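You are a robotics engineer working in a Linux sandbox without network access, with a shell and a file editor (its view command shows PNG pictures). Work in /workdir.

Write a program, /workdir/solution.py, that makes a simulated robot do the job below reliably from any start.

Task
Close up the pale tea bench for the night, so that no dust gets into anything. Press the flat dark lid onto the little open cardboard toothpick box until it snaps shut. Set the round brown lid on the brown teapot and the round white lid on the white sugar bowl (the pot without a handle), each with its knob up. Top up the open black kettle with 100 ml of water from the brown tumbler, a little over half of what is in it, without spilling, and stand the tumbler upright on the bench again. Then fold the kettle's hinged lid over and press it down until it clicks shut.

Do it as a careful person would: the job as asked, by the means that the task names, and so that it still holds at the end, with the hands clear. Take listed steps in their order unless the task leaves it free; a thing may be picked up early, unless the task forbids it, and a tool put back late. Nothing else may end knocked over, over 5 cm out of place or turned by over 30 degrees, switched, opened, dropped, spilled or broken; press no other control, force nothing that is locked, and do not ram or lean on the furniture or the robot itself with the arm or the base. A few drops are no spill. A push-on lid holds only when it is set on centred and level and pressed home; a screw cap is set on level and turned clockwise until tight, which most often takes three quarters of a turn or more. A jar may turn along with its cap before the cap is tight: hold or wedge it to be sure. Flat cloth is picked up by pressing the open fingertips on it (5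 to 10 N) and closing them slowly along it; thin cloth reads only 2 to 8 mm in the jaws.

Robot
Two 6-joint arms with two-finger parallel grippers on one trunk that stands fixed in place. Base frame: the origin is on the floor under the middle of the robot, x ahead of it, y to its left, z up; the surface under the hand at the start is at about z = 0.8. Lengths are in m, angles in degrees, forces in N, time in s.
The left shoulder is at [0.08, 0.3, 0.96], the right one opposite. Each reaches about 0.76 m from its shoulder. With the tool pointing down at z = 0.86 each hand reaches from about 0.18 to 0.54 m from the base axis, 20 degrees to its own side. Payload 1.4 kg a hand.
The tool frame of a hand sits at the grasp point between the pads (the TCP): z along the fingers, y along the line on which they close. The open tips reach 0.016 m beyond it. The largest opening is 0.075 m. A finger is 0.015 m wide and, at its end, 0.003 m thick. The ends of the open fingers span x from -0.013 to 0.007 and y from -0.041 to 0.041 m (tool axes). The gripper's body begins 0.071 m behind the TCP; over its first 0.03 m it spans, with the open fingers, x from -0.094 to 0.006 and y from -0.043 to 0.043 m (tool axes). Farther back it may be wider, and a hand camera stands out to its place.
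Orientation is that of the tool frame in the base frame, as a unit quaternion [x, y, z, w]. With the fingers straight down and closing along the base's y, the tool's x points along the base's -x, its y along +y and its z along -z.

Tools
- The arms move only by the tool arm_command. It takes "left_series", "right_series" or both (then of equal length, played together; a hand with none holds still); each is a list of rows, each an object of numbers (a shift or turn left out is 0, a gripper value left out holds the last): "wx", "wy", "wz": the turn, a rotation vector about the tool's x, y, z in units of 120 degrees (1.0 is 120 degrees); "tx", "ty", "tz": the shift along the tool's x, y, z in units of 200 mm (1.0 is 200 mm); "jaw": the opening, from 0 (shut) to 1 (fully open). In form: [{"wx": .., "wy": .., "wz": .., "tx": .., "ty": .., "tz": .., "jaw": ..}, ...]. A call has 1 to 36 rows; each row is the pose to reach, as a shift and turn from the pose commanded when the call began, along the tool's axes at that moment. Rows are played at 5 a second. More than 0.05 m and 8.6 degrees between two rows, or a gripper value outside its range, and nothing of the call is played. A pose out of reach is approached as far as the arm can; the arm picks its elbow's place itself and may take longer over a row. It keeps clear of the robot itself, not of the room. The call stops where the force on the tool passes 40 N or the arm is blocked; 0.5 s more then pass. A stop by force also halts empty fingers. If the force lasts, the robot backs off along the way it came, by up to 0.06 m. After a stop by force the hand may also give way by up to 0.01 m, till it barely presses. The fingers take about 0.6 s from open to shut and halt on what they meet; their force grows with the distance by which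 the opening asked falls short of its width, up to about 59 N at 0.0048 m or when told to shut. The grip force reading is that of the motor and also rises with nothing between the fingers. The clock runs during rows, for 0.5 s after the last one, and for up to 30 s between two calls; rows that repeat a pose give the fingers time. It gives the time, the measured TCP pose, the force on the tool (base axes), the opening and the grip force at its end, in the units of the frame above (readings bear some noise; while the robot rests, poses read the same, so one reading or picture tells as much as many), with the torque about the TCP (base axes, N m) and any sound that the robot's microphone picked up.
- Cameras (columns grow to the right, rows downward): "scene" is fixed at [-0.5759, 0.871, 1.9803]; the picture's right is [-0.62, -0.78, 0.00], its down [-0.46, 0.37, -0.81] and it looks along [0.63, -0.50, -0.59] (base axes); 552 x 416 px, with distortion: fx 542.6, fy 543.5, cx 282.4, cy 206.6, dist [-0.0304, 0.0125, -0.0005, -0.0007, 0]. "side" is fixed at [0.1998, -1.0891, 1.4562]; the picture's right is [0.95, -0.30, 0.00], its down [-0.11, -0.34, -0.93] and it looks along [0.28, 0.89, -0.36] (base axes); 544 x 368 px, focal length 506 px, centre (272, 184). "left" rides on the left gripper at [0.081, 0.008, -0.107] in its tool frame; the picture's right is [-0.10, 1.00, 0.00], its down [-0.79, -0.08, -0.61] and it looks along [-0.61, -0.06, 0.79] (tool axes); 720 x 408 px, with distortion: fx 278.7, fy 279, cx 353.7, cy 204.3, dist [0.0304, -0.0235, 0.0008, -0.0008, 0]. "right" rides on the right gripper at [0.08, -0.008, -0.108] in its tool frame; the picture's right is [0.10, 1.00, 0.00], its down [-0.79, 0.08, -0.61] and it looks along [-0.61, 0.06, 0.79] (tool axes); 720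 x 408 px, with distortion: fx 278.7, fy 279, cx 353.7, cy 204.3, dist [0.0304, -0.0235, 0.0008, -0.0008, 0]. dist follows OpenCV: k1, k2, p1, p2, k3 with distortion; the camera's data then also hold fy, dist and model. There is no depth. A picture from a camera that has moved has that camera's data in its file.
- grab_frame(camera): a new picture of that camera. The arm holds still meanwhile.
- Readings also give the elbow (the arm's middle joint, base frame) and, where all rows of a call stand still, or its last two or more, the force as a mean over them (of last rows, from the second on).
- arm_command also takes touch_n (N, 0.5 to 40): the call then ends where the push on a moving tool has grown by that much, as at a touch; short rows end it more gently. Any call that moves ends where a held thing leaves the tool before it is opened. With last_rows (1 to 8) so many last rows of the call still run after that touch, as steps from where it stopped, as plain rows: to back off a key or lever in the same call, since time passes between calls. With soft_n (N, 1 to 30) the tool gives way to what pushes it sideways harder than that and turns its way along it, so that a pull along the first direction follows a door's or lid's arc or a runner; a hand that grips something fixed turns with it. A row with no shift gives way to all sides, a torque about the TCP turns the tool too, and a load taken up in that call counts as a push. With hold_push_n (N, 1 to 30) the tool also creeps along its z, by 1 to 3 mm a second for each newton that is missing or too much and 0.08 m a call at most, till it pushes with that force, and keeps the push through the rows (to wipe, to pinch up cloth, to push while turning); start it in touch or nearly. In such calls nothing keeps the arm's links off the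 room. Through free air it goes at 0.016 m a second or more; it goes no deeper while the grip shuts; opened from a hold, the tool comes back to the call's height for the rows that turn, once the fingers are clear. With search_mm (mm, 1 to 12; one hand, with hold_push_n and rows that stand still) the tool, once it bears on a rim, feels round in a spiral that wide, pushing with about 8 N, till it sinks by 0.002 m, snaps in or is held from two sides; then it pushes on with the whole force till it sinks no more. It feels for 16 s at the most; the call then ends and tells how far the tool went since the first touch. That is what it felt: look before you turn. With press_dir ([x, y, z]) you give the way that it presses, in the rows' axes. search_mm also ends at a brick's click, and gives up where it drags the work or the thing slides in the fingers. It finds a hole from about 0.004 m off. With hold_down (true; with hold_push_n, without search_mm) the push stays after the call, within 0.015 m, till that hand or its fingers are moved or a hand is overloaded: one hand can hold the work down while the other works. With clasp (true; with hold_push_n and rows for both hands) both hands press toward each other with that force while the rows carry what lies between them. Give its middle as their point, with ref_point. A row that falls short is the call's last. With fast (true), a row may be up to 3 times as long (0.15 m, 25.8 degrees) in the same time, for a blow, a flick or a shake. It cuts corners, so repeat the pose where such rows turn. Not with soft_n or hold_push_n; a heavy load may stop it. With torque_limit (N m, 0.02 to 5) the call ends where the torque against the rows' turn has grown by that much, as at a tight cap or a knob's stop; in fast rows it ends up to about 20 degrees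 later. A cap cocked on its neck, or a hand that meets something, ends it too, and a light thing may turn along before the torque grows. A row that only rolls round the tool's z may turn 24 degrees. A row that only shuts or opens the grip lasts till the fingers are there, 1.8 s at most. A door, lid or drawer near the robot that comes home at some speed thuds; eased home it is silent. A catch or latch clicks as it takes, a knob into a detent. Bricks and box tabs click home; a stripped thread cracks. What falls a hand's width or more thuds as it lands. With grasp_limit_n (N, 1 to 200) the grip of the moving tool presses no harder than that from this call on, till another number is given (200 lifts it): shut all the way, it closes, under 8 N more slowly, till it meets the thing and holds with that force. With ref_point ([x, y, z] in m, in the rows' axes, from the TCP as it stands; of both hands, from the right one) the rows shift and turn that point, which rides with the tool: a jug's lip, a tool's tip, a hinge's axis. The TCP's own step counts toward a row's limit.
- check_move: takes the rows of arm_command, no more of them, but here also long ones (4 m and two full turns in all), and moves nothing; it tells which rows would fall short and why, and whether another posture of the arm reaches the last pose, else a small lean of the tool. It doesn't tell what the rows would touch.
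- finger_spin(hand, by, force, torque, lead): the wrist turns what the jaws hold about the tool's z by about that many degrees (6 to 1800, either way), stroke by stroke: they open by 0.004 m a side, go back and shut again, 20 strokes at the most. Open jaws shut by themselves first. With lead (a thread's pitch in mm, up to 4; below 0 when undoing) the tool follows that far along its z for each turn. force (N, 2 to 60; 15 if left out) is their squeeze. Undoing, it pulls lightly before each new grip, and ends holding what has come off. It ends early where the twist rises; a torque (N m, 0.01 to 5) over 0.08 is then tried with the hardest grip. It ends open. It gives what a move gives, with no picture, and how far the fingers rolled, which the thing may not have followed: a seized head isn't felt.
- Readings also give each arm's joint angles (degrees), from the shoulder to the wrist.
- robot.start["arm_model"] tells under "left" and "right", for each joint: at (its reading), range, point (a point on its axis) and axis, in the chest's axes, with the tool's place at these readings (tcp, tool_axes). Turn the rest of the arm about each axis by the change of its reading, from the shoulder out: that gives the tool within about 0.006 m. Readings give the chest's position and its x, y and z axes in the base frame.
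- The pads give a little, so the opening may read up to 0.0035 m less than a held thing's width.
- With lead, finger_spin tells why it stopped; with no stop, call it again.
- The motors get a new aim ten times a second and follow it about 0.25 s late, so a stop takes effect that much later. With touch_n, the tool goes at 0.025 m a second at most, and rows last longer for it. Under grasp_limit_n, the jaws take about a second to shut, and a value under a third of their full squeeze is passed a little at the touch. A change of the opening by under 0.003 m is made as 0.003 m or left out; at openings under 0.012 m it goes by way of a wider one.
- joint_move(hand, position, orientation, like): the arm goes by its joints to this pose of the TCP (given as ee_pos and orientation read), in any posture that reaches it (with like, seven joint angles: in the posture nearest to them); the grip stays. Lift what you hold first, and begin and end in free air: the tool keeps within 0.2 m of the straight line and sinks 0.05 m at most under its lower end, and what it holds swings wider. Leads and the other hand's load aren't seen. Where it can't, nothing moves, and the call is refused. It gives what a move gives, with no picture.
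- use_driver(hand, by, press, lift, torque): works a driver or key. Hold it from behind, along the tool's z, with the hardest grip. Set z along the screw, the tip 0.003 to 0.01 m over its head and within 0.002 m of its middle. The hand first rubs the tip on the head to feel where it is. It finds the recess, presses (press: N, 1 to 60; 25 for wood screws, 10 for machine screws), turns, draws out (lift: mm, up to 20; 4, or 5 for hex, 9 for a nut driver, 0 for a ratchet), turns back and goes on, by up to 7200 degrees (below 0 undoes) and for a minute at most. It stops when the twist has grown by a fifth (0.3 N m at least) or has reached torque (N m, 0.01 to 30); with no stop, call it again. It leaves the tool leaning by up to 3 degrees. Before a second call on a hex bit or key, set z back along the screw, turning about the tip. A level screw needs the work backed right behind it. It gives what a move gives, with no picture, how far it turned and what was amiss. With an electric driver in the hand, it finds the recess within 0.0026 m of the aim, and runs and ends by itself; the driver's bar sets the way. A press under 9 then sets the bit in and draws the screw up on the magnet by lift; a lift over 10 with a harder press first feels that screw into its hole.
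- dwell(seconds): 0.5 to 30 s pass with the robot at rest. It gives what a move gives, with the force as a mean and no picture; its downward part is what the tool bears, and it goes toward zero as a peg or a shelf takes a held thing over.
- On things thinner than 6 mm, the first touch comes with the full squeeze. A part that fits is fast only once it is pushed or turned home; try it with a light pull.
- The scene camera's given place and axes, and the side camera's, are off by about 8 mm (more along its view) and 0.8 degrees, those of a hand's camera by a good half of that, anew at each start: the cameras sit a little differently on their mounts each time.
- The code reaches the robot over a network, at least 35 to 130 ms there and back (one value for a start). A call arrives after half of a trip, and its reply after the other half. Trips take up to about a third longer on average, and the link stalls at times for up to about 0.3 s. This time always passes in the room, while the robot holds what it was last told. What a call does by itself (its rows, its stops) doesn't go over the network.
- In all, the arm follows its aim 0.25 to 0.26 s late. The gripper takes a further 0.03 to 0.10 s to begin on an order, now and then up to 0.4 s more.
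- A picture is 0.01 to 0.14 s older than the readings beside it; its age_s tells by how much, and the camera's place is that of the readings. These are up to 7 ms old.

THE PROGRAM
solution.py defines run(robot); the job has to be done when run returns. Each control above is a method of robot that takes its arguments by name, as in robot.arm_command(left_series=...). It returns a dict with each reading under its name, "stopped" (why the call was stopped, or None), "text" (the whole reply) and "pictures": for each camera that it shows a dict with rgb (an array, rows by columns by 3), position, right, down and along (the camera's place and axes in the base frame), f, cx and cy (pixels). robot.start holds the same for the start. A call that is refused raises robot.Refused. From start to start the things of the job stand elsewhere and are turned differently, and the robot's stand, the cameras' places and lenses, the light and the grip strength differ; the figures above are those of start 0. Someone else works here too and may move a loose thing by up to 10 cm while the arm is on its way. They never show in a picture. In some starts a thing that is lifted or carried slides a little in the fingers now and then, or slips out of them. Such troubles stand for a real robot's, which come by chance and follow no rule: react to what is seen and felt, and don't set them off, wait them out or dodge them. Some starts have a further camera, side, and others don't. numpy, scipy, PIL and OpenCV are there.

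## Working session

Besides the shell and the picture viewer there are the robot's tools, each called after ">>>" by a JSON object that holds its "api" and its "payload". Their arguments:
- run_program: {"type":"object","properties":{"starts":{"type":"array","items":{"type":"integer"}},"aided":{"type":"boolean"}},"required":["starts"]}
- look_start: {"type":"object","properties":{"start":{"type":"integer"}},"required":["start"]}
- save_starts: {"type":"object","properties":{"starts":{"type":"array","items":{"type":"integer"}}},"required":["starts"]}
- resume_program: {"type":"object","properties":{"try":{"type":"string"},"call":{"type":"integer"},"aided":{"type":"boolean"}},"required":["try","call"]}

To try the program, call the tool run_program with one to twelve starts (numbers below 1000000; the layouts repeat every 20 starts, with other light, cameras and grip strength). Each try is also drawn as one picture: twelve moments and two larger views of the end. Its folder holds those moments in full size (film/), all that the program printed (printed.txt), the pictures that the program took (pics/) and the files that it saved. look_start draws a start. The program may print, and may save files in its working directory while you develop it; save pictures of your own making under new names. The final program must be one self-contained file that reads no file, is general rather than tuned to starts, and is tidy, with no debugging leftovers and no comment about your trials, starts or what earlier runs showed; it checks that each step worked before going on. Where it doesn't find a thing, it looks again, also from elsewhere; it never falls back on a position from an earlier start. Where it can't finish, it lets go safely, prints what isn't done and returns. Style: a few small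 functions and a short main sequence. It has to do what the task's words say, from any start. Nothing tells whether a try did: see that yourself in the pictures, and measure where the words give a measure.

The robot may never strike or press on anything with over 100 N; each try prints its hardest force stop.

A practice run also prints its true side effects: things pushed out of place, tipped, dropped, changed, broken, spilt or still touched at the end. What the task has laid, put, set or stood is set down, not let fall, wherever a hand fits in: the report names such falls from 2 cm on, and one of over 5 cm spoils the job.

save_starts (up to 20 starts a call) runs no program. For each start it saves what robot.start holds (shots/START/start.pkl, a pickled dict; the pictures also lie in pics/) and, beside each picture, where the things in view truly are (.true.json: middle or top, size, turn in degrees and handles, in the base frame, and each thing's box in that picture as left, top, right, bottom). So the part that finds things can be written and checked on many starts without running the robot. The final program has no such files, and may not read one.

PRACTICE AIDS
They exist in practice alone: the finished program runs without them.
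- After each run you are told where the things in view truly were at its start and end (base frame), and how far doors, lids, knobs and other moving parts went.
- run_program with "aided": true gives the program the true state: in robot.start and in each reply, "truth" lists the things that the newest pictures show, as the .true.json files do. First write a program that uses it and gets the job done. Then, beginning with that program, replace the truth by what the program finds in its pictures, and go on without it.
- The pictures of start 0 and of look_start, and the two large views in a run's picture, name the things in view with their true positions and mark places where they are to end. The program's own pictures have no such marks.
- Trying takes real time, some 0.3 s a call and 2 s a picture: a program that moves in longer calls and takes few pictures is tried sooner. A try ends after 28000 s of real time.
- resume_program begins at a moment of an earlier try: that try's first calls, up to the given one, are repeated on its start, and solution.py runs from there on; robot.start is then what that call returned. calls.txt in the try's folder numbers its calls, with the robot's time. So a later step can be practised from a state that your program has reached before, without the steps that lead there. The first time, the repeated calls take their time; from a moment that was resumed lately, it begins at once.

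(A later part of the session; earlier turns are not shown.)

```bash
cd /workdir/src; cat a_geo.py b_view.py
```

```text
"""Close up the tea bench: shut the toothpick box, lid both pots, top up the kettle and shut it.

Things are found by fitting their outlines in the hand cameras' pictures. The same fits tell how
far each hand truly lies from its readings. Poses are 4 x 4 matrices in the base frame.
"""
from contextlib import suppress
from itertools import islice, product

import cv2
import numpy as np
from numpy.linalg import inv, norm
from scipy.linalg import block_diag
from scipy.spatial import ConvexHull
from scipy.spatial.transform import Rotation

BENCH = 0.8
JAW = 0.075
JOINTS = [0, 1, 3, 4, 5, 6]
GIVE = 1 / np.array([80, 80, 80, 25, 10, 10])  # radians that each joint yields per N m
FRICTION = np.radians([0.2, 0.6, 0.4, 0.3, 0.3, 0.25])  # how far each joint trails its command
LASH = np.radians(0.15)  # how far the first joint trails its motor
X, Y, Z = np.eye(3)


class Trouble(Exception):
    """A step can't go on as planned."""


# ---------------------------------------------------------------- geometry

def frame(p=(0, 0, 0), axes=np.eye(3)):
    pose = np.eye(4)
    pose[:3, :3], pose[:3, 3] = axes, p
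    return pose


def shift(x=0.0, y=0.0, z=0.0):
    return frame((x, y, z))


def spin(vector):
    return cv2.Rodrigues(np.array(vector, float))[0]


def turn(axis, degrees):
    return frame(axes=spin(axis * np.radians(degrees)))


def pointing(yaw, lean):
    """Tool axes with the fingers swung from straight down toward the heading yaw."""
    return turn(Z, yaw) @ turn(Y, 180 - lean)


def place(pose, points):
    return np.asarray(points) @ pose[:3, :3].T + pose[:3, 3]


def nudge(pose, step):
    return frame(pose[:3, 3] + step[:3], spin(step[3:]) @ pose[:3, :3])


def gap(a, b):
    """The shift and the rotation vector that nudge pose a onto pose b."""
    return np.r_[b[:3, 3] - a[:3, 3], cv2.Rodrigues(b[:3, :3] @ a[:3, :3].T)[0].ravel()]


def distance(a, b, lever=0.0):
    """How far apart two poses are; their turn counts as it would at this lever."""
    return norm(gap(a, b) * np.repeat([1, lever], 3))


def spread(mm, degrees):
    return np.diag(np.r_[np.ones(3) * mm / 1000, np.ones(3) * np.radians(degrees)] ** 2)


PLAY = spread(1.5, 0.4)  # what joint offsets don't explain of a hand's error
SEAT = spread(0.3, 0.3)  # how far a standing thing may differ from its model


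def grid(*axes):
    return np.stack(np.meshgrid(*axes), -1).reshape(-1, len(axes))


# ---------------------------------------------------------------- shapes: convex parts, given in mm

def lathe(*profile):
    a = np.linspace(0, 2 * np.pi, 40, endpoint=False)
    return np.vstack([np.c_[r * np.cos(a), r * np.sin(a), z + 0 * a] for r, z in profile]) / 1000


def block(x, y, z):
    return grid(x, y, z) / 1000


def tube(*knots):
    ball = lathe(*[(np.cos(a), np.sin(a)) for a in np.linspace(-1.57, 1.57, 5)])[::5]
    balls = [np.array([x, 0, z]) / 1000 + r * ball for x, z, r in knots]
    return [np.vstack(pair) for pair in zip(balls, balls[1:])]


def fingers(width):
    cuts = [[[front, inner, z], [front, outer, z], [back, inner / 2, z], [back, inner / 2 + 1, z]]
            for z, front, back, inner, outer in ((16, 5.9, -2.1, 0, 3.7), (-7.6, 5.9, -21.9, 0.2, 7.1),
                                                 (-37.4, 6.8, -45.1, 2.6, 18.3), (-56, 7.7, -66, 5, 25))]
    return [(np.array(a + b) / 1000 + Y * width / 2) * [1, side, 1]
            for side in (1, -1) for a, b in zip(cuts, cuts[1:])]


def palm(width):
    reach = width * 500 + 27
    return [block((9, -94), (-reach, reach), (-56, -68)), block((8, -94), (-50, 50), (-66, -95))]


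def hand_balls(width):
    """Balls (x, y, z, radius) that fill the gripper, its camera and the wrist."""
    half = width * 500
    sides = [(1, half + 2, 11, 5), (-4, half + 2, 0, 8), (-12, half + 3, -16, 14), (-18, half + 5, -38, 19),
             (-44, half + 2, -40, 15), (-60, half + 4, -52, 16), (-76, half + 5, -62, 17), (-6, half + 9, -56, 16),
             (-15, 27, -76, 25), (-45, 27, -76, 27), (-73, 27, -80, 25)]
    middle = [(83, 0, -111, 24), (35, 0, -135, 20), (-43, 0, -125, 42), (-43, 0, -175, 42), (-108, 0, -175, 45)]
    return np.vstack([sides, np.array(sides) * [1, -1, 1, 1], middle]) / 1000


def hinge(angle):
    return shift(0.062, 0, 0.215) @ turn(Y, angle)


OPEN = 82
FLAP = np.maximum(lathe((50, -6), (55.5, -2), (55.5, 1.5), (45, 4.5), (25, 7.5)), [-0.047, -1, -1]) - X * 0.059
KNOB = lathe((5.5, 17), (11.3, 20.3), (11.5, 23.5), (8, 26.5)) - X * 0.0746
SHAPES = {  # name: colour cue, roughness of the model in mm, degrees after which it looks the same (0: round), parts
    "sugar lid": ("white", 0.3, 0, [lathe((38.7, 7.7), (38.7, 9.7), (24, 15.4), (8, 19.5)), lathe((32.3, 0), (32.3, 7.7)),
                                    lathe((5.3, 19), (5.3, 28)), lathe((6, 26.5), (9.3, 30), (9.3, 33), (6, 35.9))]),
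    "teapot lid": ("red", 0.8, 0, [lathe((34, 6.4), (34, 7.9), (22, 14.4), (6, 19.4)), lathe((27.5, 0), (27.5, 7)),
                                   lathe((4.1, 19), (4.1, 25)), lathe((4, 24.4), (7.9, 27.4), (7.9, 29.4), (4.5, 32.4))]),
    "box lid": ("dark", 0.3, 180, [block((-31, 31), (-18.5, 18.5), (0, 8))]),
    "box": ("dark", 0.3, 180, [block((-30, 30), (-17.5, 17.5), (0, 20))]),
    "sugar bowl": ("white", 1.6, 0, [lathe((28.4, 0), (35.8, 11), (42.3, 24), (43.8, 34), (42.8, 42), (40, 51), (37.8, 58)),
                                     lathe((39.1, 60.5), (39.1, 64.4), (37.6, 65.9))]),
    "teapot": ("red", 2.0, 0, [lathe((34.3, 0), (42, 13), (51.4, 30), (55.5, 46), (53.6, 62), (48.9, 78), (37.5, 90)),
                               lathe((34.5, 90), (34.5, 93.5))]),
    "tumbler": ("smoke", 1.6, 0, [lathe((26.3, 0), (28.1, 3), (29.9, 45), (31.7, 87), (33.5, 128.5), (33, 130))]),
    "kettle": ("dark", 2.0, 360, [lathe((78.5, 22), (69.5, 115), (58.5, 211.5)), lathe((87.8, 0), (89.6, 15.3), (87.5, 23.5))]
               + tube((60, 195, 11.3), (105, 195.5, 11.3), (121, 176, 11.3), (127, 85, 11.3), (112, 59, 11.3), (71, 56, 11.3))
               + tube((-50, 178, 17), (-75, 208, 5.3)) + [place(hinge(OPEN), FLAP)]),
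}
DETAILS = {  # what is still seen of a thing from close by
    "box": ("dark", 0.3, 180, [block((-29.8, 29.8), (-17.3, 17.3), [20])]),
    "sugar bowl": ("dark", 0.3, 0, [lathe((35, 65.5))]),
    "teapot": ("dark", 0.3, 0, [lathe((31, 93.5))]),
    "kettle": ("dark", 1.0, 360, [place(hinge(OPEN), KNOB)]),
}
DROP = block(np.linspace(-900, 900, 61), np.linspace(-1175, -275, 31), [0])  # beyond the bench's front edge, in the kettle's frame
CLUTTER = {  # the teapot's handle and spout; the kettle's switch, and the towel, warmer and tray that stand beside it
    "teapot": [lathe((102, 0), (102, 88))],
    "kettle": [block((25, 68), (-108, -55), (25, 52)), block((-290, -160), (-235, -85), (0, 20)),
               block((-760, -360), (-80, 250), (0, 380)), block((550, 970), (-240, 300), (0, 60))]}


# ---------------------------------------------------------------- pictures

class View:
    """An undistorted picture, its colour cues and the pose of its camera."""

    def __init__(self, picture):
        self.f, self.centre = picture["f"], np.array([picture["cx"], picture["cy"]])
        ideal = np.array([[self.f, 0, picture["cx"]], [0, self.f, picture["cy"]], [0, 0, 1]])
        lens = ideal.copy()
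        lens[1, 1] = picture.get("fy", self.f)
        rows, columns = picture["rgb"].shape[:2]
        u, v = cv2.initUndistortRectifyMap(lens, np.array(picture.get("dist", [0] * 5), float), None, ideal,
                                           (columns, rows), cv2.CV_32FC1)
        self.rgb = cv2.remap(cv2.GaussianBlur(picture["rgb"].astype(np.float32), (0, 0), 0.6), u, v, cv2.INTER_LINEAR)
        self.free = ((u > 3) & (u < columns - 4) & (v > 3) & (v < rows - 4)).astype(np.float32)
        axes = np.array([picture["right"], picture["down"], picture["along"]]).T
        self.pose = frame(picture["position"], Rotation.from_matrix(axes).as_matrix())
        self.grey = self.rgb[..., 1].copy()
        self.cues, self.dim = {"dark": -self.grey}, 0.08 * np.percentile(self.grey, 90)

    def bench_colour(self):
        spots = grid(np.linspace(0.35, 0.7, 40), np.linspace(-0.4, 0.45, 80), [BENCH])
        pixels = self.project(spots)
        colours = self.read(self.rgb, pixels[self.read(self.free, pixels) > 0.99]) + 1
        colours = colours[colours[:, 1] > np.percentile(colours[:, 1], 40)]
        unclipped = colours[:, 0] < max(250, np.percentile(colours[:, 0], 10) + 0.1)
        return np.median(colours[unclipped] / colours[unclipped, 1:2], 0)

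    def set_cues(self, bench):
        """Cues that are nought on the bench, in light and shadow alike."""
        self.cues["red"] = (2.5 * (self.rgb[..., 0] / bench[0] - self.grey)).astype(np.float32)
        self.cues["white"] = (2.5 * (self.rgb[..., 2] / bench[2] - self.grey)).astype(np.float32)
        self.cues["smoke"], self.cues["pink"] = self.cues["red"] - self.grey, self.cues["red"] + self.cues["white"]
        self.cues["water"] = self.cues["white"] / 2 - self.cues["red"]

    def local(self, points):
        return (points - self.pose[:3, 3]) @ self.pose[:3, :3]

    def project(self, points):
        c = self.local(points)
        return np.where(c[..., 2:] > 0.01, self.f * c[..., :2] / np.maximum(c[..., 2:], 0.01) + self.centre, -999)

    def read(self, image, pixels):
        if not pixels.size:
            return np.zeros(pixels.shape[:-1] + image.shape[2:])
        table = pixels.reshape(len(pixels), -1, 2).astype(np.float32)
        return cv2.remap(image, table, None, cv2.INTER_LINEAR).reshape(pixels.shape[:-1] + image.shape[2:])

    def hull(self, points):
        points = points[self.local(points)[:, 2] > 0.01]
        pixels = self.project(points)
        corners = cv2.convexHull(pixels.astype(np.float32), returnPoints=False).ravel() if len(points) > 2 else []
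        return points[corners], pixels[corners]

    def paint(self, parts, grow):
        mask = np.zeros(self.grey.shape, np.uint8)
        for _, pixels in map(self.hull, parts):
            if len(pixels):
                cv2.fillPoly(mask, [pixels.round().astype(np.int32)], 1)
        return cv2.dilate(mask, np.ones((2 * grow + 1,) * 2, np.uint8))

    def outline(self, parts, count=120):
        """Points on the silhouette, as dense as count round the first part, and its normals in the picture."""
        hulls = [(points, pixels, np.roll(pixels, -1, 0) - pixels) for points, pixels in map(self.hull, parts) if len(points) > 2]
        if not hulls:
            return np.zeros((0, 3)), np.zeros((0, 2))
        pitch = max(1.5, norm(hulls[0][2], axis=1).sum() / count)
        outward = [sides[:, ::-1] * [1, -1] / (norm(sides, axis=1)[:, None] + 1e-9) for _, _, sides in hulls]
        spots, normals = [], []
        for k, (points, pixels, sides) in enumerate(hulls):
            way = np.r_[0, np.cumsum(norm(sides, axis=1))]
            i, share = np.divmod(np.interp(np.arange(pitch / 2, way[-1], pitch), way, np.arange(len(way))), 1)
            i = i.astype(int) % len(points)
            j = (i + 1) % len(points)
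            beside = pixels[i] + sides[i] * share[:, None] + 1.5 * outward[k][i]
            keep = np.ones(len(i), bool)
            for other in set(range(len(hulls))) - {k}:
                keep &= ((hulls[other][1] * outward[other]).sum(1) - beside @ outward[other].T).min(1) < 0
            depth = self.local(points)[:, 2]
            share = share * depth[i] / (share * depth[i] + (1 - share) * depth[j])
            spots.append((points[i] + (points[j] - points[i]) * share[:, None])[keep])
            normals.append(outward[k][i][keep])
        return np.vstack(spots), np.vstack(normals)

    def share(self, parts, mask):
        """How much of the parts' outline lies within the mask."""
        pixels = self.project(self.outline(parts)[0])
        return self.read(mask, pixels).sum() / (1 + len(pixels))

    def contrast(self, pixels, normals, cue, width):
        """How well each of several placings of an outline parts the cue from its surroundings."""
        inner, outer = pixels - width * normals, pixels + width * normals
        step = self.read(self.cues[cue], inner) - self.read(self.cues[cue], outer)
        light = self.read(self.grey, inner) + self.read(self.grey, outer) + 2 * self.dim
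        return ((np.clip(step / light / 0.2, -0.5, 1) - 0.3) * self.read(self.free, pixels)).sum(-1)

    def edges(self, pixels, normals, cue, reach):
        """The offset along each normal to the clearest edge within reach, and its strength."""
        offsets = np.arange(-reach - 1.5, reach + 1.6, 0.5)
        lines = pixels[:, None] + normals[:, None] * offsets[:, None]
        along = (normals[:, ::-1] * [1, -1])[:, None]
        values = sum(self.read(self.cues[cue], lines + k * along) for k in (-1, 0, 1)) / 3
        grey = self.read(self.grey, lines)
        steps = values[:, :-4] - values[:, 4:]
        left, middle, right, offsets = steps[:, :-2], steps[:, 1:-1], steps[:, 2:], offsets[3:-3]
        strength = middle / ((grey[:, 1:-5] + grey[:, 5:-1]) / 2 + self.dim) * ((middle >= left) & (middle > right))
        best = np.arange(len(pixels)), (strength * (1 - 0.4 * (offsets / reach) ** 2)).argmax(1)
        peak = 0.25 * (left - right)[best] / np.minimum((left - 2 * middle + right)[best], -1e-6)
        return offsets[best[1]] + np.clip(peak, -0.5, 0.5), strength[best]

    def slopes(self, points, normals, pivot):
        """Pixels that each outline point moves outward for a nudge about the pivot."""
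        c = self.local(points)
        push = np.c_[normals, -(normals * c[:, :2]).sum(1) / c[:, 2]] * self.f / c[:, 2:] @ self.pose[:3, :3].T
        return np.c_[push, np.cross(points - pivot, push)]


class Fit:
    """The pose near a guess at which the parts' outline lies on the picture's edges. Blur may swell or
    shrink the outline by some part of a pixel."""

    def __init__(self, view, parts, cue, rough, guess, prior, start=np.zeros(6), reaches=(6, 5, 4, 3, 3, 3), swell=0.6):
        self.step, self.cov, self.pose = start, prior, guess
        self.quality = self.shown = self.strain = self.contrast = 0.0
        known = block_diag(inv(prior), swell ** -2)
        for reach in reaches:
            pose = nudge(guess, self.step)
            points, normals = view.outline([place(pose, part) for part in parts])
            free = view.read(view.free, view.project(points)) > 0.99
            if free.sum() < 12:
                self.quality = self.shown = 0.0
                return
            points, normals = points[free], normals[free]
            offsets, strength = view.edges(view.project(points), normals, cue, reach)
            slopes, found = np.c_[view.slopes(points, normals, pose[:3, 3]), np.ones(len(points))], strength > 0.1
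            slack = np.hypot(0.7, rough / 1000 * norm(slopes[:, :3], axis=1))
            wanted, miss = offsets + slopes[:, :6] @ self.step, offsets
            for _ in range(4):
                weighed = slopes.T * found / (1 + (miss / (0.3 * reach)) ** 2) / (2 * slack) ** 2
                cov = inv(known + weighed @ slopes)
                best = cov @ weighed @ wanted
                miss = wanted - slopes @ best
            self.step, self.cov = best[:6], cov[:6, :6]
            self.quality, self.shown, self.contrast = np.mean(found / (1 + (miss / slack) ** 4)), free.mean(), np.median(strength)
        self.pose = nudge(guess, self.step)
        self.strain = np.sqrt(self.step @ inv(prior) @ self.step)

    def good(self, quality, shown):
        return self.quality > quality and self.shown > shown and self.strain < 4


def camera_mount(view, tool, width):
    """How clearly the fingertips show, and where in the tool frame their outline puts the camera."""
    view.pose = inv(tool) @ view.pose
    parts = fingers(width)
    view.free = view.free * (1 - view.paint(palm(width) + [part for part in parts if part[:, 2].max() < -0.03], 0))
    points, normals = view.outline(parts)
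    steps = grid(*[np.linspace(-0.012, 0.012, 17)] * 2, [-0.005, 0, 0.005]) @ view.pose[:3, :3].T
    best = steps[view.contrast(view.project(points + steps[:, None]), normals, "dark", 3).argmax()]
    prior = spread(4, 0.3)
    centred = [part - view.pose[:3, 3] for part in parts]
    fit = Fit(view, centred, "dark", 0.2, frame(view.pose[:3, 3]), prior, np.r_[best, 0, 0, 0], (8, 6, 4, 3, 2, 2), 0.01)
    return fit.quality, frame(view.pose[:3, 3]) @ inv(fit.pose) @ view.pose
```

```bash
cd /workdir/src; cat c_scene.py
```

```text
# ---------------------------------------------------------------- what is known of the bench

class Thing:
    def __init__(self, scene, name, slot, shapes=SHAPES):
        self.scene, self.name, self.slot = scene, name, slot
        self.cue, self.rough, self.period, parts = shapes[name]
        self.detail = Thing(scene, name, slot, DETAILS) if shapes is SHAPES and name in DETAILS else None
        self.reshape(parts)
        self.stands = self.sure = False
        self.loose, self.home = True, None
        self.wanted = 0.86 if self.rough < 1 else 0.7  # the share of its outline that must show to find it,
        self.kept = 0.45 if name == "sugar lid" else 0.62  # and to keep it in sight
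        self.faintest = 0.46 if self.period == 180 else 0  # the box and its lid are darker than any shade

    @property
    def pose(self):
        x, y, yaw = self.scene.state[self.slot]
        return frame((x, y, BENCH), spin(Z * yaw))

    def put(self, pose):
        """Notes that the thing has been left at about this place."""
        self.scene.state[self.slot[:2]] = pose[:2, 3]
        self.scene.cov[self.slot[:2], self.slot[:2]] += 0.004 ** 2

    def reshape(self, parts):
        self.parts = parts
        self.walls = [np.unique(ConvexHull(part, qhull_options="QJ").equations.round(5), axis=0) for part in parts + CLUTTER.get(self.name, [])]

    def distance(self, points):
        points = place(inv(self.pose), points)
        return np.min([(points @ walls[:, :3].T + walls[:, 3]).max(1) for walls in self.walls], 0)

    def solids(self):
        pose = self.pose
        return [place(pose, part) for part in self.parts]

    def fit(self, view, guess, prior, **options):
        return Fit(view, self.parts, self.cue, self.rough, guess, prior, **options)

    def placings(self, view, parts, spots, yaws, width, count):
        """The most promising (x, y, yaw) among these spots and turns."""
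        spots = spots[view.read(view.free, view.project(spots + Z * parts[0][:, 2].mean())) > 0]
        cells = np.unique(np.round((spots - spots[:1]) / 0.08), axis=0, return_inverse=True)[1].ravel()
        ranked = []
        for cell in set(cells):
            group = spots[cells == cell]
            middle, tries = group.mean(0), []
            pixels = max(2, width * view.f / view.local(middle)[2])
            for yaw in yaws:
                points, normals = view.outline([place(frame(middle, spin(Z * yaw)), part) for part in parts], count)
                if len(points):
                    scores = view.contrast(view.project(points + (group - middle)[:, None]), normals, self.cue, pixels)
                    tries.append((scores.max(), *group[scores.argmax(), :2], yaw))
            ranked += sorted(tries)[-1:]
        return [np.array(entry[1:]) for entry in sorted(ranked, reverse=True)[:5] if entry[0] > 0.1 * count]

    def guesses(self, view):
        """Likely (x, y, yaw) on the bench: first by the body, then by handle and spout."""
        pitch = np.ptp(self.parts[0][:, 1]) / 7
        spots = grid(np.arange(0.2, 0.8, pitch), np.arange(-0.5, 0.5, pitch), [BENCH])
        if self.period < 360:
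            return self.placings(view, self.parts, spots, np.radians(np.arange(0, self.period or 1, 15)), pitch * 0.8, 24)
        rough = self.placings(view, self.parts[:2], spots, [0], pitch * 0.8, 24)
        steps = np.linspace(-pitch, pitch, 11)
        yaws = np.radians(np.arange(0, 360, 7.5))
        return [guess for x, y, _ in rough[:2]
                for guess in self.placings(view, self.parts, grid(x + steps, y + steps, [BENCH]), yaws, 0.004, 60)[:1]]


class Scene:
    """A Kalman filter over the errors of both arms' readings and the places of the things."""

    def __init__(self):
        self.state = np.zeros(30 + 3 * len(SHAPES))
        self.cov = np.diag(np.r_[np.tile(np.r_[np.radians([1, 1.5, 1.5, 3, 3, 3]) ** 2, [0.003 ** 2] * 3, np.diag(PLAY)], 2),
                                 np.ones(3 * len(SHAPES))])
        self.things = {name: Thing(self, name, np.arange(3) + 30 + 3 * i) for i, name in enumerate(SHAPES)}
        self.arms, self.heard, self.lid_angle, self.full = [], "", OPEN, None

    def swing_lid(self, angle):
        kettle, self.lid_angle = self.things["kettle"], angle
        kettle.reshape(kettle.parts[:-1] + [place(hinge(angle), FLAP)])
        kettle.detail.reshape([place(hinge(angle), KNOB)])

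    def standing(self, but=()):
        return [thing for thing in self.things.values() if thing.stands and thing not in but]

    def fade(self, slot, kept, variance):
        """Forgets part of what is known of these states."""
        self.cov[slot] *= kept
        self.cov[:, slot] *= kept
        self.cov[slot, slot] += (1 - kept ** 2) * variance

    def link(self, arm, thing, position):
        """How the pose of a thing, as the arm's camera sees it, depends on the state."""
        lever = np.eye(6)
        lever[:3, 3:] = np.cross(np.eye(3), position - arm.pose[:3, 3]).T
        matrix = np.zeros((6, len(self.state)))
        matrix[:, thing.slot] = np.eye(6)[:, [0, 1, 5]]
        matrix[:, arm.slot] = -lever @ arm.drift(arm.q)
        return matrix

    def learn(self, link, fit):
        prior = link @ self.cov @ link.T + SEAT
        gain = self.cov @ link.T @ inv(prior)
        self.state += gain @ fit.step
        self.cov -= gain @ (prior - fit.cov) @ gain.T

    def aim(self, view, arm, pose, *things):
        """Blinds the view from this pose of the hand to all but these things."""
        view.pose, names = pose @ arm.mount, [thing.name for thing in things]
        hidden = [part for other in self.standing() if other.sure and other.name not in names for part in other.solids()]
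        hidden += [place(other.pose, part) for other in self.arms if other is not arm
                   for part in fingers(other.width) + palm(other.width)]
        view.free = view.clear * (1 - view.paint(hidden, 3))

    def track(self, view, arm, thing):
        """Looks for a thing where it should be; doubts that place if it shows clearly and is empty."""
        self.aim(view, arm, arm.pose, thing)
        link = self.link(arm, thing, thing.pose[:3, 3])
        prior = link @ self.cov @ link.T + SEAT
        steps = np.linspace(-1, 1, 17) * max(0.012, 2.5 * np.sqrt(prior[0, 0] + prior[1, 1]))
        here = self.state[thing.slot]
        guesses = thing.placings(view, thing.parts, grid(here[0] + steps, here[1] + steps, [BENCH]), here[2:], 0.003, 40)
        fit = max((thing.fit(view, thing.pose, prior, start=np.r_[guess[:2] - here[:2], 0, 0, 0, 0]) for guess in [here] + guesses[:1]),
                  key=lambda fit: fit.quality - 0.04 * fit.strain)
        if fit.good(thing.kept, 0.4):
            self.learn(link, fit)
            thing.sure = True
            return True
        thing.sure &= not (fit.shown > 0.7 and (fit.quality < thing.kept - 0.14 or fit.strain > 4))
        return False

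    def taken(self, spot, thing):
        """Tells whether the kettle or the clutter around it leaves no room for the thing at this spot."""
        kettle = self.things["kettle"]
        return kettle.stands and thing is not kettle and kettle.distance([(*spot[:2], BENCH + 0.005)])[0] < 0

    def search(self, view, arm, thing):
        """Looks for a thing all over the bench. The box and its lid look alike: a place goes to the one that fits it better."""
        twins = [other for other in self.things.values() if other is not thing and other.loose and other.period == thing.period == 180]
        self.aim(view, arm, arm.pose, thing, *twins)
        loose = np.array([0.03, 0.03, 0.3 if thing.period else 1e-3]) ** 2
        tries = []
        for guess in filter(lambda guess: not self.taken(guess, thing), thing.guesses(view)):
            pose = frame((*guess[:2], BENCH), spin(Z * guess[2]))
            link = self.link(arm, thing, pose[:3, 3])
            prior = link[:, arm.slot] @ self.cov[np.ix_(arm.slot, arm.slot)] @ link[:, arm.slot].T + SEAT
            prior[[0, 1, 5], [0, 1, 5]] += loose
            fits = (shape.fit(view, pose, prior, reaches=(10, 8, 6, 5, 4, 3, 3, 3)) for shape in [thing] + twins)
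            fit = next(fits)
            plain = fit.good(thing.wanted, 0.55 if thing.period == 360 else 0.7) and fit.contrast > thing.faintest
            if plain and all(fit.quality > rival.quality + 0.04 for rival in fits):
                tries.append((fit.quality, guess, link, fit))
        if tries:
            _, self.state[thing.slot], link, fit = max(tries, key=lambda entry: entry[0])
            self.fade(thing.slot, 0, loose)
            self.learn(link, fit)
            thing.sure = thing.stands = True
            for twin in twins:
                if distance(twin.pose, thing.pose) < 0.03:
                    twin.sure = twin.stands = False
        return bool(tries)

    def look(self, arm, target=None):
        """Takes a picture, and learns from all that it shows. Tells whether the target was seen."""
        view, seen = arm.picture(), False
        for thing in self.standing([target]):
            self.track(view, arm, thing)
        if target:
            self.cov[target.slot, target.slot] += np.array([0.002, 0.002, 0.03 * bool(target.period)]) ** 2
            seen = any([self.track(view, arm, shape) for shape in (target, target.detail) if shape])
            target.sure |= seen
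        for thing in self.things.values():
            if thing.stands and self.taken(thing.pose[:3, 3], thing):
                thing.sure = thing.stands = False
            if thing.loose and (not thing.sure or thing is target and not seen):
                seen |= self.search(view, arm, thing) and thing is target
        return seen
```

```bash
cd /workdir/src; cat d_arm.py
```

```text
# ---------------------------------------------------------------- the arms

DETOURS = [(0.04, 0), (0.08, 0.03), (0.04, 0.08), (0.12, 0), (0.12, 0.08), (0.08, 0.15), (0.16, 0.15), (0.1, 0.25)]  # up, back


class Arm:
    """One arm. Its poses are true ones: the readings, put right by what the scene has learnt."""

    def __init__(self, robot, scene, side):
        self.robot, self.scene, self.side = robot, scene, side
        self.slot = np.arange(15) + 15 * len(scene.arms)
        scene.arms.append(self)
        model, chest = robot.start["arm_model"][side], robot.start["chest position"]
        self.zero, self.limits = np.radians(model["at"])[JOINTS], np.radians(model["range"])[JOINTS]
        self.pivots, self.axes = np.array(model["point"])[JOINTS] + chest, np.array(model["axis"])[JOINTS]
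        self.axes /= norm(self.axes, axis=1)[:, None]
        self.tool = frame(np.add(model["tcp"], chest), Rotation.from_matrix(np.array(model["tool_axes"]).T).as_matrix())
        self.zero_slopes = self.chain(self.zero)[1] * np.c_[[1, 1, 1, 0, 0, 0]]
        self.q, self.thing, self.held, self.bench_colour = self.zero, None, None, None
        self.shut, self.lash, self.sense, self.snags = False, 0.0, np.zeros(6), []
        self.read(robot.start)
        self.command = self.reading
        self.clarity, self.mount = camera_mount(View(robot.start["pictures"][side]), self.reading, self.width)

    def chain(self, q):
        """The tool's pose as read at these joint angles, its Jacobian and the joints' places."""
        link, pivots, axes = np.eye(4), [], []
        for pivot, axis, angle in zip(self.pivots, self.axes, q - self.zero):
            pivots.append(link[:3, :3] @ pivot + link[:3, 3])
            axes.append(link[:3, :3] @ axis)
            swing = spin(axis * angle)
            link = link @ frame(pivot - swing @ pivot, swing)
        pose = link @ self.tool
        return pose, np.c_[np.cross(axes, pose[:3, 3] - pivots), axes].T, np.array(pivots)

    def drift(self, q):
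        """How the tool's error follows from joint offsets, a fixed shift and the play at this posture."""
        return np.c_[self.chain(q)[1] - self.zero_slopes, np.eye(6)[:, :3], np.eye(6)]

    def true(self, q):
        return nudge(self.chain(q + self.lash * np.eye(6)[0])[0], self.drift(q) @ self.scene.state[self.slot])

    @property
    def pose(self):
        return self.true(self.q)

    @property
    def slack(self):
        """How far the command lies above the tool."""
        return self.command[2, 3] - self.reading[2, 3]

    @property
    def load(self):
        return [place(self.held, part) for part in self.thing.parts] if self.thing else []

    def solve(self, goal, q=None, model=None):
        """Joint angles that bring the tool to the goal, or None."""
        q, weights = self.q if q is None else q, np.array([1, 1, 1, 0.3, 0.3, 0.3])
        for _ in range(30):
            miss = gap((model or self.true)(q), goal) * weights
            if norm(miss) < 3e-5:
                return q
            slopes = self.chain(q)[1] * weights[:, None]
            step = np.linalg.solve(slopes.T @ slopes + 1e-4 * np.eye(6), slopes.T @ miss)
            q = np.clip(q + step / max(1, np.abs(step).max() / 0.5), *(self.limits + [0.03, -0.03]).T)
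        return None

    def posture(self, goal):
        return self.solve(goal, self.solve(self.around(self.heading(goal[:3, 3]), 0.35, BENCH + 0.1, 20), self.zero))

    def heading(self, point):
        return np.degrees(np.arctan2(*(point[:2] - self.pivots[0, :2])[::-1]))

    def read(self, reply):
        value = lambda name: np.array(reply[f"{self.side}_{name}"], float)
        self.reading = frame(value("ee_pos"), Rotation.from_quat(value("orientation")).as_matrix())
        self.width, self.force = float(value("grip_width")), value("ft_force")
        q = np.radians(value("joint angles"))[JOINTS]
        finer = self.solve(self.reading, q, lambda q: self.chain(q)[0])
        kept = np.exp(-norm(q - self.q) / 0.8)
        self.scene.state[self.slot[9:]] *= kept
        self.scene.fade(self.slot[9:], kept, np.diag(PLAY))
        q = q if finer is None else finer
        self.q, self.lash = q, np.clip(self.lash + self.q[0] - q[0], -LASH, LASH)
        return reply

    def send(self, moves, jaw=None, **options):
        """Sends rows, given as poses relative to the last command."""
        rows = []
        for move in moves:
            step = gap(np.eye(4), move) / np.repeat([0.2, np.radians(120)], 3)
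            rows.append(dict(zip(("tx", "ty", "tz", "wx", "wy", "wz"), map(float, step))))
            if jaw is not None:
                rows[-1]["jaw"] = float(np.clip(jaw / JAW, 0, 1))
        try:
            reply = self.read(self.robot.arm_command(**{self.side + "_series": rows}, **options))
        except self.robot.Refused as refusal:
            raise Trouble(f"a move was refused: {refusal}")
        self.command = self.command @ moves[-1]
        self.scene.heard += "".join(line for line in reply["text"].splitlines() if line.startswith("heard"))
        if reply["stopped"]:
            self.command, self.sense = self.reading, np.zeros(6)
            raise Trouble(f"the {self.side} arm was stopped: {reply['stopped']}")

    def play(self, path):
        """Goes through joint postures, counted from where the tool is read to be. A joint that turns
        back is driven on by as much as its friction holds it."""
        for first in range(0, len(path), 36):
            postures, before, moves = np.array([self.q, *path[first:first + 36]]), self.sense, []
            for q, step in zip(postures[1:], np.diff(postures, axis=0)):
                self.sense = np.clip(self.sense + step / (0.3 * FRICTION), -1, 1)
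                moves.append(inv(self.reading) @ self.chain(q + FRICTION * (self.sense - before))[0])
            self.send(moves)

    def move(self, path):
        """Plays a path. A hand that stays far behind its command, though it bears no weight, has met something."""
        self.play(path)
        if distance(self.command, self.reading) > 0.03 and not (self.thing and self.thing.name == "tumbler"):
            self.relax()
            raise Trouble(f"the {self.side} hand has met something")

    def bear(self, force):
        """Tenses the joints so that the tool, if it can't move, exerts this much more force."""
        step = GIVE * (force @ self.chain(self.q)[1][:3])
        self.play([self.q + step * share for share in (0.3, 0.7, 1)])

    def relax(self):
        """Takes the command back to where the tool is, so that it presses on nothing."""
        step, self.sense = gap(np.eye(4), inv(self.command) @ self.reading), np.zeros(6)
        self.send([nudge(np.eye(4), step * share) for share in (0.25, 0.5, 0.75, 1)])

    def timed(self, postures, pace):
        """Rows along a chain of postures that start and end gently; pace 1 is 0.15 m a second at most."""
        fine = np.vstack([np.linspace(a, b, 8, endpoint=False) for a, b in zip(postures, postures[1:])] + [postures[-1]])
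        poses = [self.chain(q)[0] for q in fine]
        steps = [gap(a, b) for a, b in zip(poses, poses[1:])]
        way = np.cumsum([0] + [max(norm(s[:3]) / 0.03, norm(s[3:]) / 0.11, 1e-6) for s in steps])
        share = np.linspace(0, 1, int(1.5 * way[-1] / pace) + 2)[1:]
        return np.array([np.interp(share ** 2 * (3 - 2 * share) * way[-1], way, joint) for joint in fine.T]).T

    def follow(self, poses, pace=1.0, rest=0):
        postures = [self.q]
        for pose in poses:
            postures.append(self.solve(pose, postures[-1]))
            if postures[-1] is None:
                raise Trouble(f"a pose is out of the {self.side} arm's reach")
        self.move([*self.timed(postures, pace), *postures[-1:] * rest])

    def line(self, goal, pace=1.0, rest=0):
        start = self.pose
        step = gap(start, goal)
        shares = np.linspace(0, 1, int(norm(step * [1, 1, 1, 0.2, 0.2, 0.2]) / 0.015) + 2)[1:]
        self.follow([nudge(start, step * share) for share in shares], pace, rest)

    def settle(self, goal, mm, height_mm=None, degrees=0.8, tries=10):
        """Works the soft joints onto the goal; tells whether they got there."""
        for left in range(tries, -1, -1):
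            miss = gap(self.pose, goal)
            if norm(miss[:2]) < mm / 1000 and abs(miss[2]) < (height_mm or mm) / 1000 and norm(miss[3:]) < np.radians(degrees):
                return True
            if left:
                self.line(goal, rest=2)
        return False

    def set_jaws(self, width, **options):
        self.shut = width == 0
        self.send([np.eye(4)] * 4, width, **options)

    def balls(self, q, width):
        """Centres and radii of balls that fill the arm and its load, and which of them may come down to the bench."""
        pose, pivots = self.true(q), self.chain(q)[2]
        hand = np.vstack([hand_balls(width)] + [np.c_[part, np.zeros(len(part))][::len(part) // 60 + 1] for part in self.load])
        links = np.vstack([np.linspace(pivots[2], pivots[3], 5), (pivots[1] + pivots[2]) / 2])
        radii = np.r_[hand[:, 3], [0.045] * len(links)]
        return np.r_[place(pose, hand[:, :3]), links], radii, radii < 0.02

    def clearance(self, postures, but=(), width=None, landing=False):
        """The least room that the arm and its load leave to the bench, the things and the other arm."""
        centres, radii, low = map(np.concatenate, zip(*[self.balls(q, width or self.width) for q in postures]))
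        other = next(arm for arm in self.scene.arms if arm is not self)
        other_centres, other_radii, _ = other.balls(other.q, other.width)
        rooms = [thing.distance(centres) for thing in self.scene.standing(but)]
        rooms.append((norm(centres[:, None] - other_centres, axis=2) - other_radii).min(1))
        rooms.append(centres[:, 2] - BENCH + landing * low)
        return (np.min(rooms, 0) - radii).min()

    def go(self, goal, pace=1.0):
        """Goes to the goal by the shortest way that keeps clear of all that is known."""
        end = self.posture(goal)
        if end is None:
            raise Trouble(f"a pose is out of the {self.side} arm's reach")
        ways = [[self.q, end]]
        for swing, (up, back) in product((0, 0.35), DETOURS):
            stops = []
            for q in (self.q, (self.q + end) / 2, end):
                pose = self.true(q)
                heading = turn(Z, self.heading(pose[:3, 3]))
                stops.append(self.solve(nudge(pose, place(heading, [(-back, 0, up), (0, -swing, 0)]).ravel()), q))
            ways += [[self.q, *via, end] for via in (stops[1:2], stops[::2]) if all(q is not None for q in via)]
        wanted = min(0.035, self.clearance([self.q, end]) - 0.002)
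        rooms = []
        for way in ways:
            rooms.append(self.clearance(self.timed(way, 1.0)))
            if rooms[-1] >= wanted:
                break
        if max(rooms) < min(wanted, 0.008):
            raise Trouble(f"the {self.side} arm finds no clear way")
        self.move(self.timed(ways[int(np.argmax(rooms))], pace))

    def snapshot(self, steady=True):
        """A view from the hand's camera. A steady one is taken again if the arm was still creeping."""
        for _ in range(3):
            before, picture = self.reading, self.robot.grab_frame(camera=self.side)["pictures"][self.side]
            if steady:
                self.read(self.robot.dwell(seconds=0.5))
            if distance(before, self.reading) < 0.0007:
                break
        return View(picture)

    def calibrate(self):
        """Finds where the camera sits, against ever new backgrounds until the fingertips show clearly."""
        self.line(shift(-0.02, 0, 0.04) @ self.pose)
        for heading in (0, 15, -15, 30, -30):
            self.line(self.around(heading, 0.2, BENCH + 0.22, 15))
            fresh = camera_mount(self.snapshot(), self.reading, self.width)
            self.clarity, self.mount = max(fresh, (self.clarity, self.mount), key=lambda entry: entry[0])
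            if self.clarity > 0.74:
                break
        self.line(self.home)

    def picture(self, steady=True):
        """A view that is blind to the hand and its load."""
        view = self.snapshot(steady)
        view.pose = self.mount
        view.free = view.clear = view.free * (1 - view.paint(fingers(self.width) + palm(self.width), 4))
        view.unladen = view.free
        view.free = view.clear = view.free * (1 - view.paint(self.load, 5))
        view.pose = self.pose @ self.mount
        if self.bench_colour is None:
            self.bench_colour = view.bench_colour()
        view.set_cues(self.bench_colour)
        return view

    def around(self, heading, radius, height, lean):
        """A pose at this heading and distance from the arm's foot."""
        return shift(*self.pivots[0, :2], height) @ turn(Z, heading) @ shift(radius) @ pointing(0, lean)

    @property
    def home(self):
        return self.around(0, 0.2, BENCH + 0.22, 15)

    def park(self):
        if distance(self.pose, self.home) > 0.03:
            self.go(self.home)
```

```bash
cd /workdir/src; cat e_job.py
```

```text
# ---------------------------------------------------------------- finding, picking up and setting down

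VIEWPOINTS = [(40, 0.24, 0.24, 20), (25, 0.27, 0.32, 25), (22, 0.28, 0.26, 52), (5, 0.22, 0.22, 15), (55, 0.27, 0.2, 10),
              (-10, 0.25, 0.25, 15), (45, 0.3, 0.3, 45), (20, 0.28, 0.2, 0), (5, 0.32, 0.3, 45)]


def rise(pose, height):
    return shift(z=height) @ pose


def survey(scene, wanted, least=0):
    """Looks over the bench with both hands, from ever new viewpoints, until the wanted things are found."""
    for count, (heading, radius, height, lean) in enumerate(VIEWPOINTS):
        if count >= least and all(thing.sure for thing in wanted):
            break
        for arm in scene.arms:
            with suppress(Trouble):
                arm.go(arm.around(-heading * np.sign(arm.pivots[0, 1]), radius, BENCH + height, lean))
                scene.look(arm)
                if heading > 30:
                    arm.park()
    for arm in scene.arms:
        arm.park()
    missing = [thing.name for thing in wanted if not thing.sure]
    if missing:
        raise Trouble("can't find the " + " or the ".join(missing))


def strain(arm, poses, but=(), width=None, least=0.002):
    """How awkward it is for the arm to go through these poses, the more so where it has had trouble; infinite if it can't."""
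    postures = []
    for pose in poses:
        postures.append(arm.solve(pose, postures[-1]) if postures else arm.posture(pose))
        if postures[-1] is None:
            return np.inf
    postures = np.array(postures)
    room = arm.clearance(postures, but, width, landing=True)
    margin = np.degrees(np.minimum(postures - arm.limits[:, 0], arm.limits[:, 1] - postures).min(0))
    cramp = (np.maximum(0, 1 - margin / [20, 20, 52, 10, 30, 15]) ** 2) @ [6, 6, 30, 6, 6, 6]
    twist = norm((postures[0] - arm.limits.mean(1))[4:] * [1, 0.5]) ** 2
    snags = sum(any(distance(snag, pose, 0.1) < 0.04 for pose in poses) for snag in arm.snags)
    return cramp + twist + 2 * snags + 8 * max(0, 1 - room / 0.025) ** 2 if room > least else np.inf


def cheapest(plans):
    return min(plans, key=lambda plan: plan[0])


def best_plan(plans):
    cost, plan = cheapest(plans)
    if cost == np.inf:
        raise Trouble("no way is within reach and clear of the other things")
    return plan


def confirm(arm, thing, leeway=0.015):
    """Looks at a thing; tells whether it is still where it was thought to be."""
    before = thing.pose
    return arm.scene.look(arm, thing) and distance(before, thing.pose, 0.05) < leeway


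def grasp(arm, thing, grip, width, squeeze, backs):
    """Closes the fingers at a pose in the thing's frame, and looks again from these distances on the way."""
    arm.set_jaws(min(JAW, width + 0.024))
    start = thing.pose @ grip @ shift(z=-backs[0])
    arm.go(start)
    for back, leeway in zip(backs, (0.015, 0.006)):
        arm.settle(thing.pose @ grip @ shift(z=-back), 3, tries=3)
        if not confirm(arm, thing, leeway):
            arm.line(start)
            raise Trouble(f"the {thing.name} isn't where it was")
    close_on(arm, thing, grip, width, squeeze)


def close_on(arm, thing, grip, width, squeeze):
    arm.line(thing.pose @ grip, 0.5, rest=1)
    arm.settle(thing.pose @ grip, 1.2, 2, tries=8)
    arm.relax()
    arm.set_jaws(0, grasp_limit_n=squeeze)
    if abs(arm.width - width) > 0.004 or distance(arm.pose, thing.pose @ grip) > 0.007:
        let_go(arm)
        raise Trouble(f"the fingers missed the {thing.name}")


def lift(arm, thing, weight):
    """Takes up what the fingers have closed on."""
    pose = arm.pose
    arm.thing, arm.held = thing, inv(pose) @ thing.pose
    thing.stands = thing.loose = False
    arm.bear(Z * weight)
    arm.line(rise(pose, 0.03), 0.5)


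def backdrop(view, arm, pose):
    """Blinds the view to the floor and the things that lie behind the held one; returns how much of its outline is left."""
    view.pose = pose @ arm.mount
    behind = [part for thing in arm.scene.standing() for part in thing.solids()] + [place(arm.scene.things["kettle"].pose, DROP)]
    view.free = view.unladen * (1 - view.paint(behind, 3))
    view.pose = arm.mount
    return view.share(arm.load, view.free) / (0.01 + view.share(arm.load, view.unladen))


def check_grip(arm):
    if arm.width < 0.006:
        raise Trouble(f"the {arm.thing.name} has slipped out")


def check_hold(arm):
    """Sees how the held thing sits in the fingers now; tells whether the picture has made that clear.
    The thing is taken to have slid, or even turned, only if that fits the picture much better."""
    def merit(fit):
        """A flat lid's top has to fit as well, since its edge can pass for the outline."""
        tops = [arm.load[0][thing.parts[0][:, 2] > 0]] if thing.period else []
        qualities = [Fit(view, [top], thing.cue, thing.rough, fit.pose, spread(0.2, 0.2), reaches=(3,)).quality for top in tops]
        return np.mean([fit.quality] + qualities) - 0.02 * fit.strain

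    check_grip(arm)
    view, thing = arm.picture(), arm.thing
    bare = backdrop(view, arm, arm.pose)
    fits = [(0, Fit(view, arm.load, thing.cue, thing.rough, np.eye(4), spread(0.7, 0.7), reaches=(4, 3, 3)))]
    for doubt, degrees, pitches in ((0.06, 1, [0]), (0.2, 8, [0, -0.2, 0.2])) if bare > 0.6 else ():
        prior = np.diag(np.r_[0.004, 0.001, 0.004, np.radians([1.5, degrees, 1.5])] ** 2)
        fits += [(doubt, Fit(view, arm.load, thing.cue, thing.rough, np.eye(4), prior, np.r_[x, 0, z, 0, pitch, 0], (10, 8, 6, 4, 3, 3)))
                 for x, z, pitch in grid([0, -0.006, 0.006], [0, -0.006, 0.006], pitches)]
    fit = max(fits, key=lambda entry: merit(entry[1]) - entry[0])[1]
    clear = bare > 0.45 and fit.good(0.7 if thing.period else 0.54, 0.2)
    if clear:
        arm.held = fit.pose @ arm.held
    return clear


def inspect(arm):
    """Holds the load up before bare bench to see how it sits."""
    view = arm.picture()
    poses = [arm.around(heading, radius, BENCH + height, lean)
             for heading, radius, height, lean in grid(np.arange(-45, 46, 15), [0.22, 0.3], [0.07, 0.14, 0.2], [0, -15, 15])]
    poses.sort(key=lambda pose: distance(arm.pose, pose) - 3 * backdrop(view, arm, pose))
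    for pose in islice((pose for pose in poses if strain(arm, [pose]) < 4), 0, 9, 3):
        arm.go(pose)
        if check_hold(arm):
            return
    raise Trouble(f"can't see how the {arm.thing.name} sits in the fingers")


def lower(arm, pose):
    """Sets the held thing gently down on a pose from above; returns how far above it has come to rest.
    It never steps back up, since the joints' friction throws the hand about at each reversal."""
    goal = pose @ inv(arm.held)
    above = lambda: arm.pose[2, 3] - goal[2, 3]
    for height in (0.036, 0.027, 0.02, 0.015):
        arm.line(rise(goal, min(height, above())), 0.6, rest=1)
    firm = min(arm.slack, 0) - 0.008
    for _ in range(10):
        aside = above() > 0.0035 and norm(gap(arm.pose, goal)[:2]) > 0.0015
        if above() < -0.003 or arm.slack < firm and not aside:
            break
        arm.line(rise(goal, above() - (0 if aside else 0.005)), 0.4)
    return above()


def let_go(arm, back=0.06):
    arm.relax()
    arm.set_jaws(min(JAW, max(arm.width, 0.02) + 0.02))
    arm.thing = None
    arm.line(arm.pose @ shift(z=-back), 0.6)


def put_back(arm):
    """Stands the held thing where it came from, or on the nearest free spot."""
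    thing = arm.thing
    spots = sorted(grid(*[np.linspace(-0.08, 0.08, 9)] * 2), key=norm)
    poses = (shift(*spot) @ thing.pose for spot in spots)
    fixed = [arm.scene.things["kettle"]]
    pose = next((pose for k, pose in enumerate(poses) if strain(arm, [pose @ inv(arm.held)], [] if k else fixed) < np.inf), thing.pose)
    arm.go(rise(pose @ inv(arm.held), 0.05), 0.6)
    check_hold(arm)
    lower(arm, pose)
    thing.put(pose)
    thing.stands = thing.loose = True
    let_go(arm, 0.08)
    arm.scene.look(arm, thing)


def press(arm, sound, newtons):
    """Presses straight down, harder and harder, until the sound is heard."""
    for _ in range(0, newtons, 3):
        if sound not in arm.scene.heard:
            arm.bear(-3 * Z)
    arm.relax()
    return sound in arm.scene.heard


# ---------------------------------------------------------------- the loose lids

def lid_grips(lid):
    """Ways to hold a lid, as (penalty, the tool's pose in the lid's frame, width)."""
    if lid.period:
        return [((lean / 20) ** 2 + 20 * width,
                 shift(z=0.002 + 0.004 * np.sin(np.radians(lean))) @ pointing(yaw, lean) @ shift(-0.001, 0, -0.016), width)
                for yaw, width in ((0, 0.037), (90, 0.062)) for lean in (15, 28, 40)]
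    knob = lid.parts[-1]
    widest = knob[knob[:, 0] == knob[:, 0].max()].mean(0)
    return [((lean / 30) ** 2, shift(z=widest[2]) @ pointing(0, lean) @ shift(z=-0.008), 2 * widest[0] - 0.001)
            for lean in (0, 15, 30, 40, 46, 51, 55)]


def hovering(tool, base, spot=(0.04, 0, 0.1)):
    """The pose near the seating one in which the base's mouth lies at this spot in the tool frame."""
    return tool @ frame(place(inv(tool) @ base.pose, Z * base.parts[-1][:, 2].max()) - spot)


def outlooks(arm, tool, base):
    """Poses near the seating one from which the camera sees both the base and the held lid, the best first."""
    def hidden(pose):
        arm.scene.aim(view, arm, pose, base)
        shown = view.share(base.solids(), view.free) / 2 + view.share(base.detail.solids(), view.free)
        return 4 * distance(tool, pose) - shown - min(0.8, backdrop(view, arm, pose))

    view = arm.picture()
    poses = [hovering(tool, base, spot) for spot in grid([0.02, 0.03, 0.04, 0.05], np.linspace(-0.09, 0.09, 7), [0.095])]
    return sorted((pose for pose in poses if strain(arm, [pose], least=0.01) < np.inf), key=hidden) + [hovering(tool, base)]


def seatings(arm, lid, base, height, grip, width, least=0.002):
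    """The turns in which a lid so held can go on its base, as (cost, its pose in the base's frame)."""
    seats = [shift(z=height) @ turn(Z, angle) for angle in range(0, 360, lid.period or 15)]
    tools = [base.pose @ seat @ grip for seat in seats]
    return [(strain(arm, [tool, hovering(tool, base)], [lid, base], width + 0.015, least), seat) for tool, seat in zip(tools, seats)]


def plan_lid(scene, lid, base, height):
    plans = []
    for arm in scene.arms:
        for penalty, grip, width in lid_grips(lid):
            grips = [turn(Z, angle) @ grip for angle in range(0, 360, lid.period or 15)]
            cost, grip = cheapest((strain(arm, [lid.pose @ grip, lid.pose @ grip @ shift(z=-0.06)], [lid],
                                          min(JAW, width + 0.024)), grip) for grip in grips)
            if cost < np.inf:
                cost += penalty + cheapest(seatings(arm, lid, base, height, grip, width))[0]
            plans.append((cost, (arm, grip, width)))
    return best_plan(plans)


def fetch_lid(scene, lid, base, height, squeeze):
    arm, grip, width = plan_lid(scene, lid, base, height)
    grasp(arm, lid, grip, width, squeeze, (0.06, 0.022))
    lift(arm, lid, 0.5)
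    arm.held[1, 3] = 0  # the closing fingers have centred it
    return arm


def bring_over(arm, base, height):
    """Carries the held lid to just over its base, wherever that is by now; returns the pose it is to have."""
    planned, checked, tried = base.pose, False, []
    for _ in range(6):
        least = 0.002 if distance(planned, base.pose) < 0.015 else 0.012
        seat = best_plan(seatings(arm, arm.thing, base, height, inv(arm.held), arm.width, least))
        goals, before = outlooks(arm, base.pose @ seat @ inv(arm.held), base), base.pose
        goal = min(goals, key=lambda goal: sum(distance(goal, other) < 0.04 for other in tried))
        arm.go(goal)
        arm.settle(goal, 3, tries=3)
        if not confirm(arm, base):
            if distance(before, base.pose, 1) < 0.01:
                tried.append(goal)
                base.sure &= len(tried) < 2
                survey(arm.scene, [base])
            checked = False
        elif check_hold(arm) or checked:
            return base.pose @ seat
        else:
            inspect(arm)
            checked = True
    raise Trouble(f"can't get a clear look at the {base.name}")


def cover(base, lid, height):
    base.reshape(base.parts + [part + Z * height for part in lid.parts])


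def hooking(corner, depth, out, slant):
    """The lid's pose in its seat's frame, slanting down by so many mm along its length and width toward
    one corner, which lies so many mm below the box's rim and outside its two walls."""
    low = np.r_[corner * [0.031, 0.0185], 0]
    lean = spin(np.array([-corner[1] * slant[1] / 37, corner[0] * slant[0] / 62, 0]))
    return frame(low + np.r_[corner * out, 7 - depth] / 1000, lean) @ frame(-low)


HOOK = [(-20, (26, 20), (7, 9)), (-12, (18, 15), (7, 9)), (-6, (12, 11), (7, 9)), (-1.5, (7, 7.5), (7, 9)), (3, (1.5, 4.5), (7, 9)),
        (4.6, (-3.5, 2), (7, 9)), (4.8, (-5.5, -2.5), (2, 6)), (6, (-7.5, -5), (0, 0))]


def hook_on(arm, box, seat):
    """Lays the held lid on the box with one corner first. The walls beside it catch the box and draw it into line,
    and back toward its home if it has strayed."""
    way = lambda corner: [seat @ hooking(corner, *stop) @ inv(arm.held) for stop in HOOK]
    box.home = seat if box.home is None else box.home
    astray = (inv(seat) @ box.home)[:2, 3]
    for tool in best_plan((strain(arm, way(corner), [box], least=0.006) + 100 * corner @ astray, way(corner))
                          for corner in grid([-1, 1], [-1, 1])):
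        arm.line(tool, 0.3, rest=1)
    box.put(arm.pose @ arm.held)
    return (arm.pose @ arm.held)[2, 3] - seat[2, 3]


def left_standing(arm, box):
    """Tells whether the box has stayed on the bench: its black mouth then shows under the raised lid."""
    view = arm.picture()
    mouth = view.grey[view.paint(box.detail.solids(), 0) * view.free > 0]
    return np.sum(mouth < view.dim) >= 0.55 * len(mouth)


def shut_box(scene, lid, box):
    """The lid is pressed only once it has dropped over the box's rim. Else it is laid on anew, by the rim's height
    as it was felt; but a box that is wedged in it and rises with it is set down and pressed."""
    arm, felt = fetch_lid(scene, lid, box, 0.013, 25), 0
    for _ in range(3):
        height = hook_on(arm, box, rise(bring_over(arm, box, 0.013), felt))
        laid, felt = arm.pose, np.clip(felt + height - 0.0066, -0.002, 0.002)
        for wedged, newtons in enumerate((18, 24, 30, 30)):
            if (wedged or height < 0.0037) and press(arm, "snap", newtons):
                let_go(arm)
                return cover(box, lid, 0.013)
            arm.line(rise(laid, 0.024), 0.3)
            if left_standing(arm, box):
                break
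            arm.line(laid, 0.3)
        else:
            let_go(arm)
            lid.sure, lid.loose = False, True
            break
    raise Trouble("the box's lid doesn't snap on")


AIMS = np.array([(0.6, 0.6, 2), (1.8, 1.8, 1), (2.5, 0, 1), (0, 2.5, 1), (0, 0, 1.5), (1.5, -2, 2), (-2, 1.5, 2.5),
                 (-1.8, -1.8, 3)]) / 1000  # away from the arm's foot, toward the other arm, and the height that counts as seated


def set_lid(scene, lid, pot):
    """A lid that comes to rest high lies on the rim: it is lifted and tried again a little aside."""
    height = {"teapot": 0.087, "sugar bowl": 0.058}[pot.name]
    arm = fetch_lid(scene, lid, pot, height, 30)
    for away, across, seated in AIMS:
        pose = bring_over(arm, pot, height)
        aside = place(turn(Z, arm.heading(pose[:3, 3])), [away, -across * np.sign(arm.pivots[0, 1]), 0])
        if -0.005 < lower(arm, shift(*aside) @ pose) < seated:
            let_go(arm)
            cover(pot, lid, height)
            scene.look(arm)
            return
        arm.line(rise(arm.pose, 0.03))
    raise Trouble(f"the lid doesn't sit on the {pot.name}")
```

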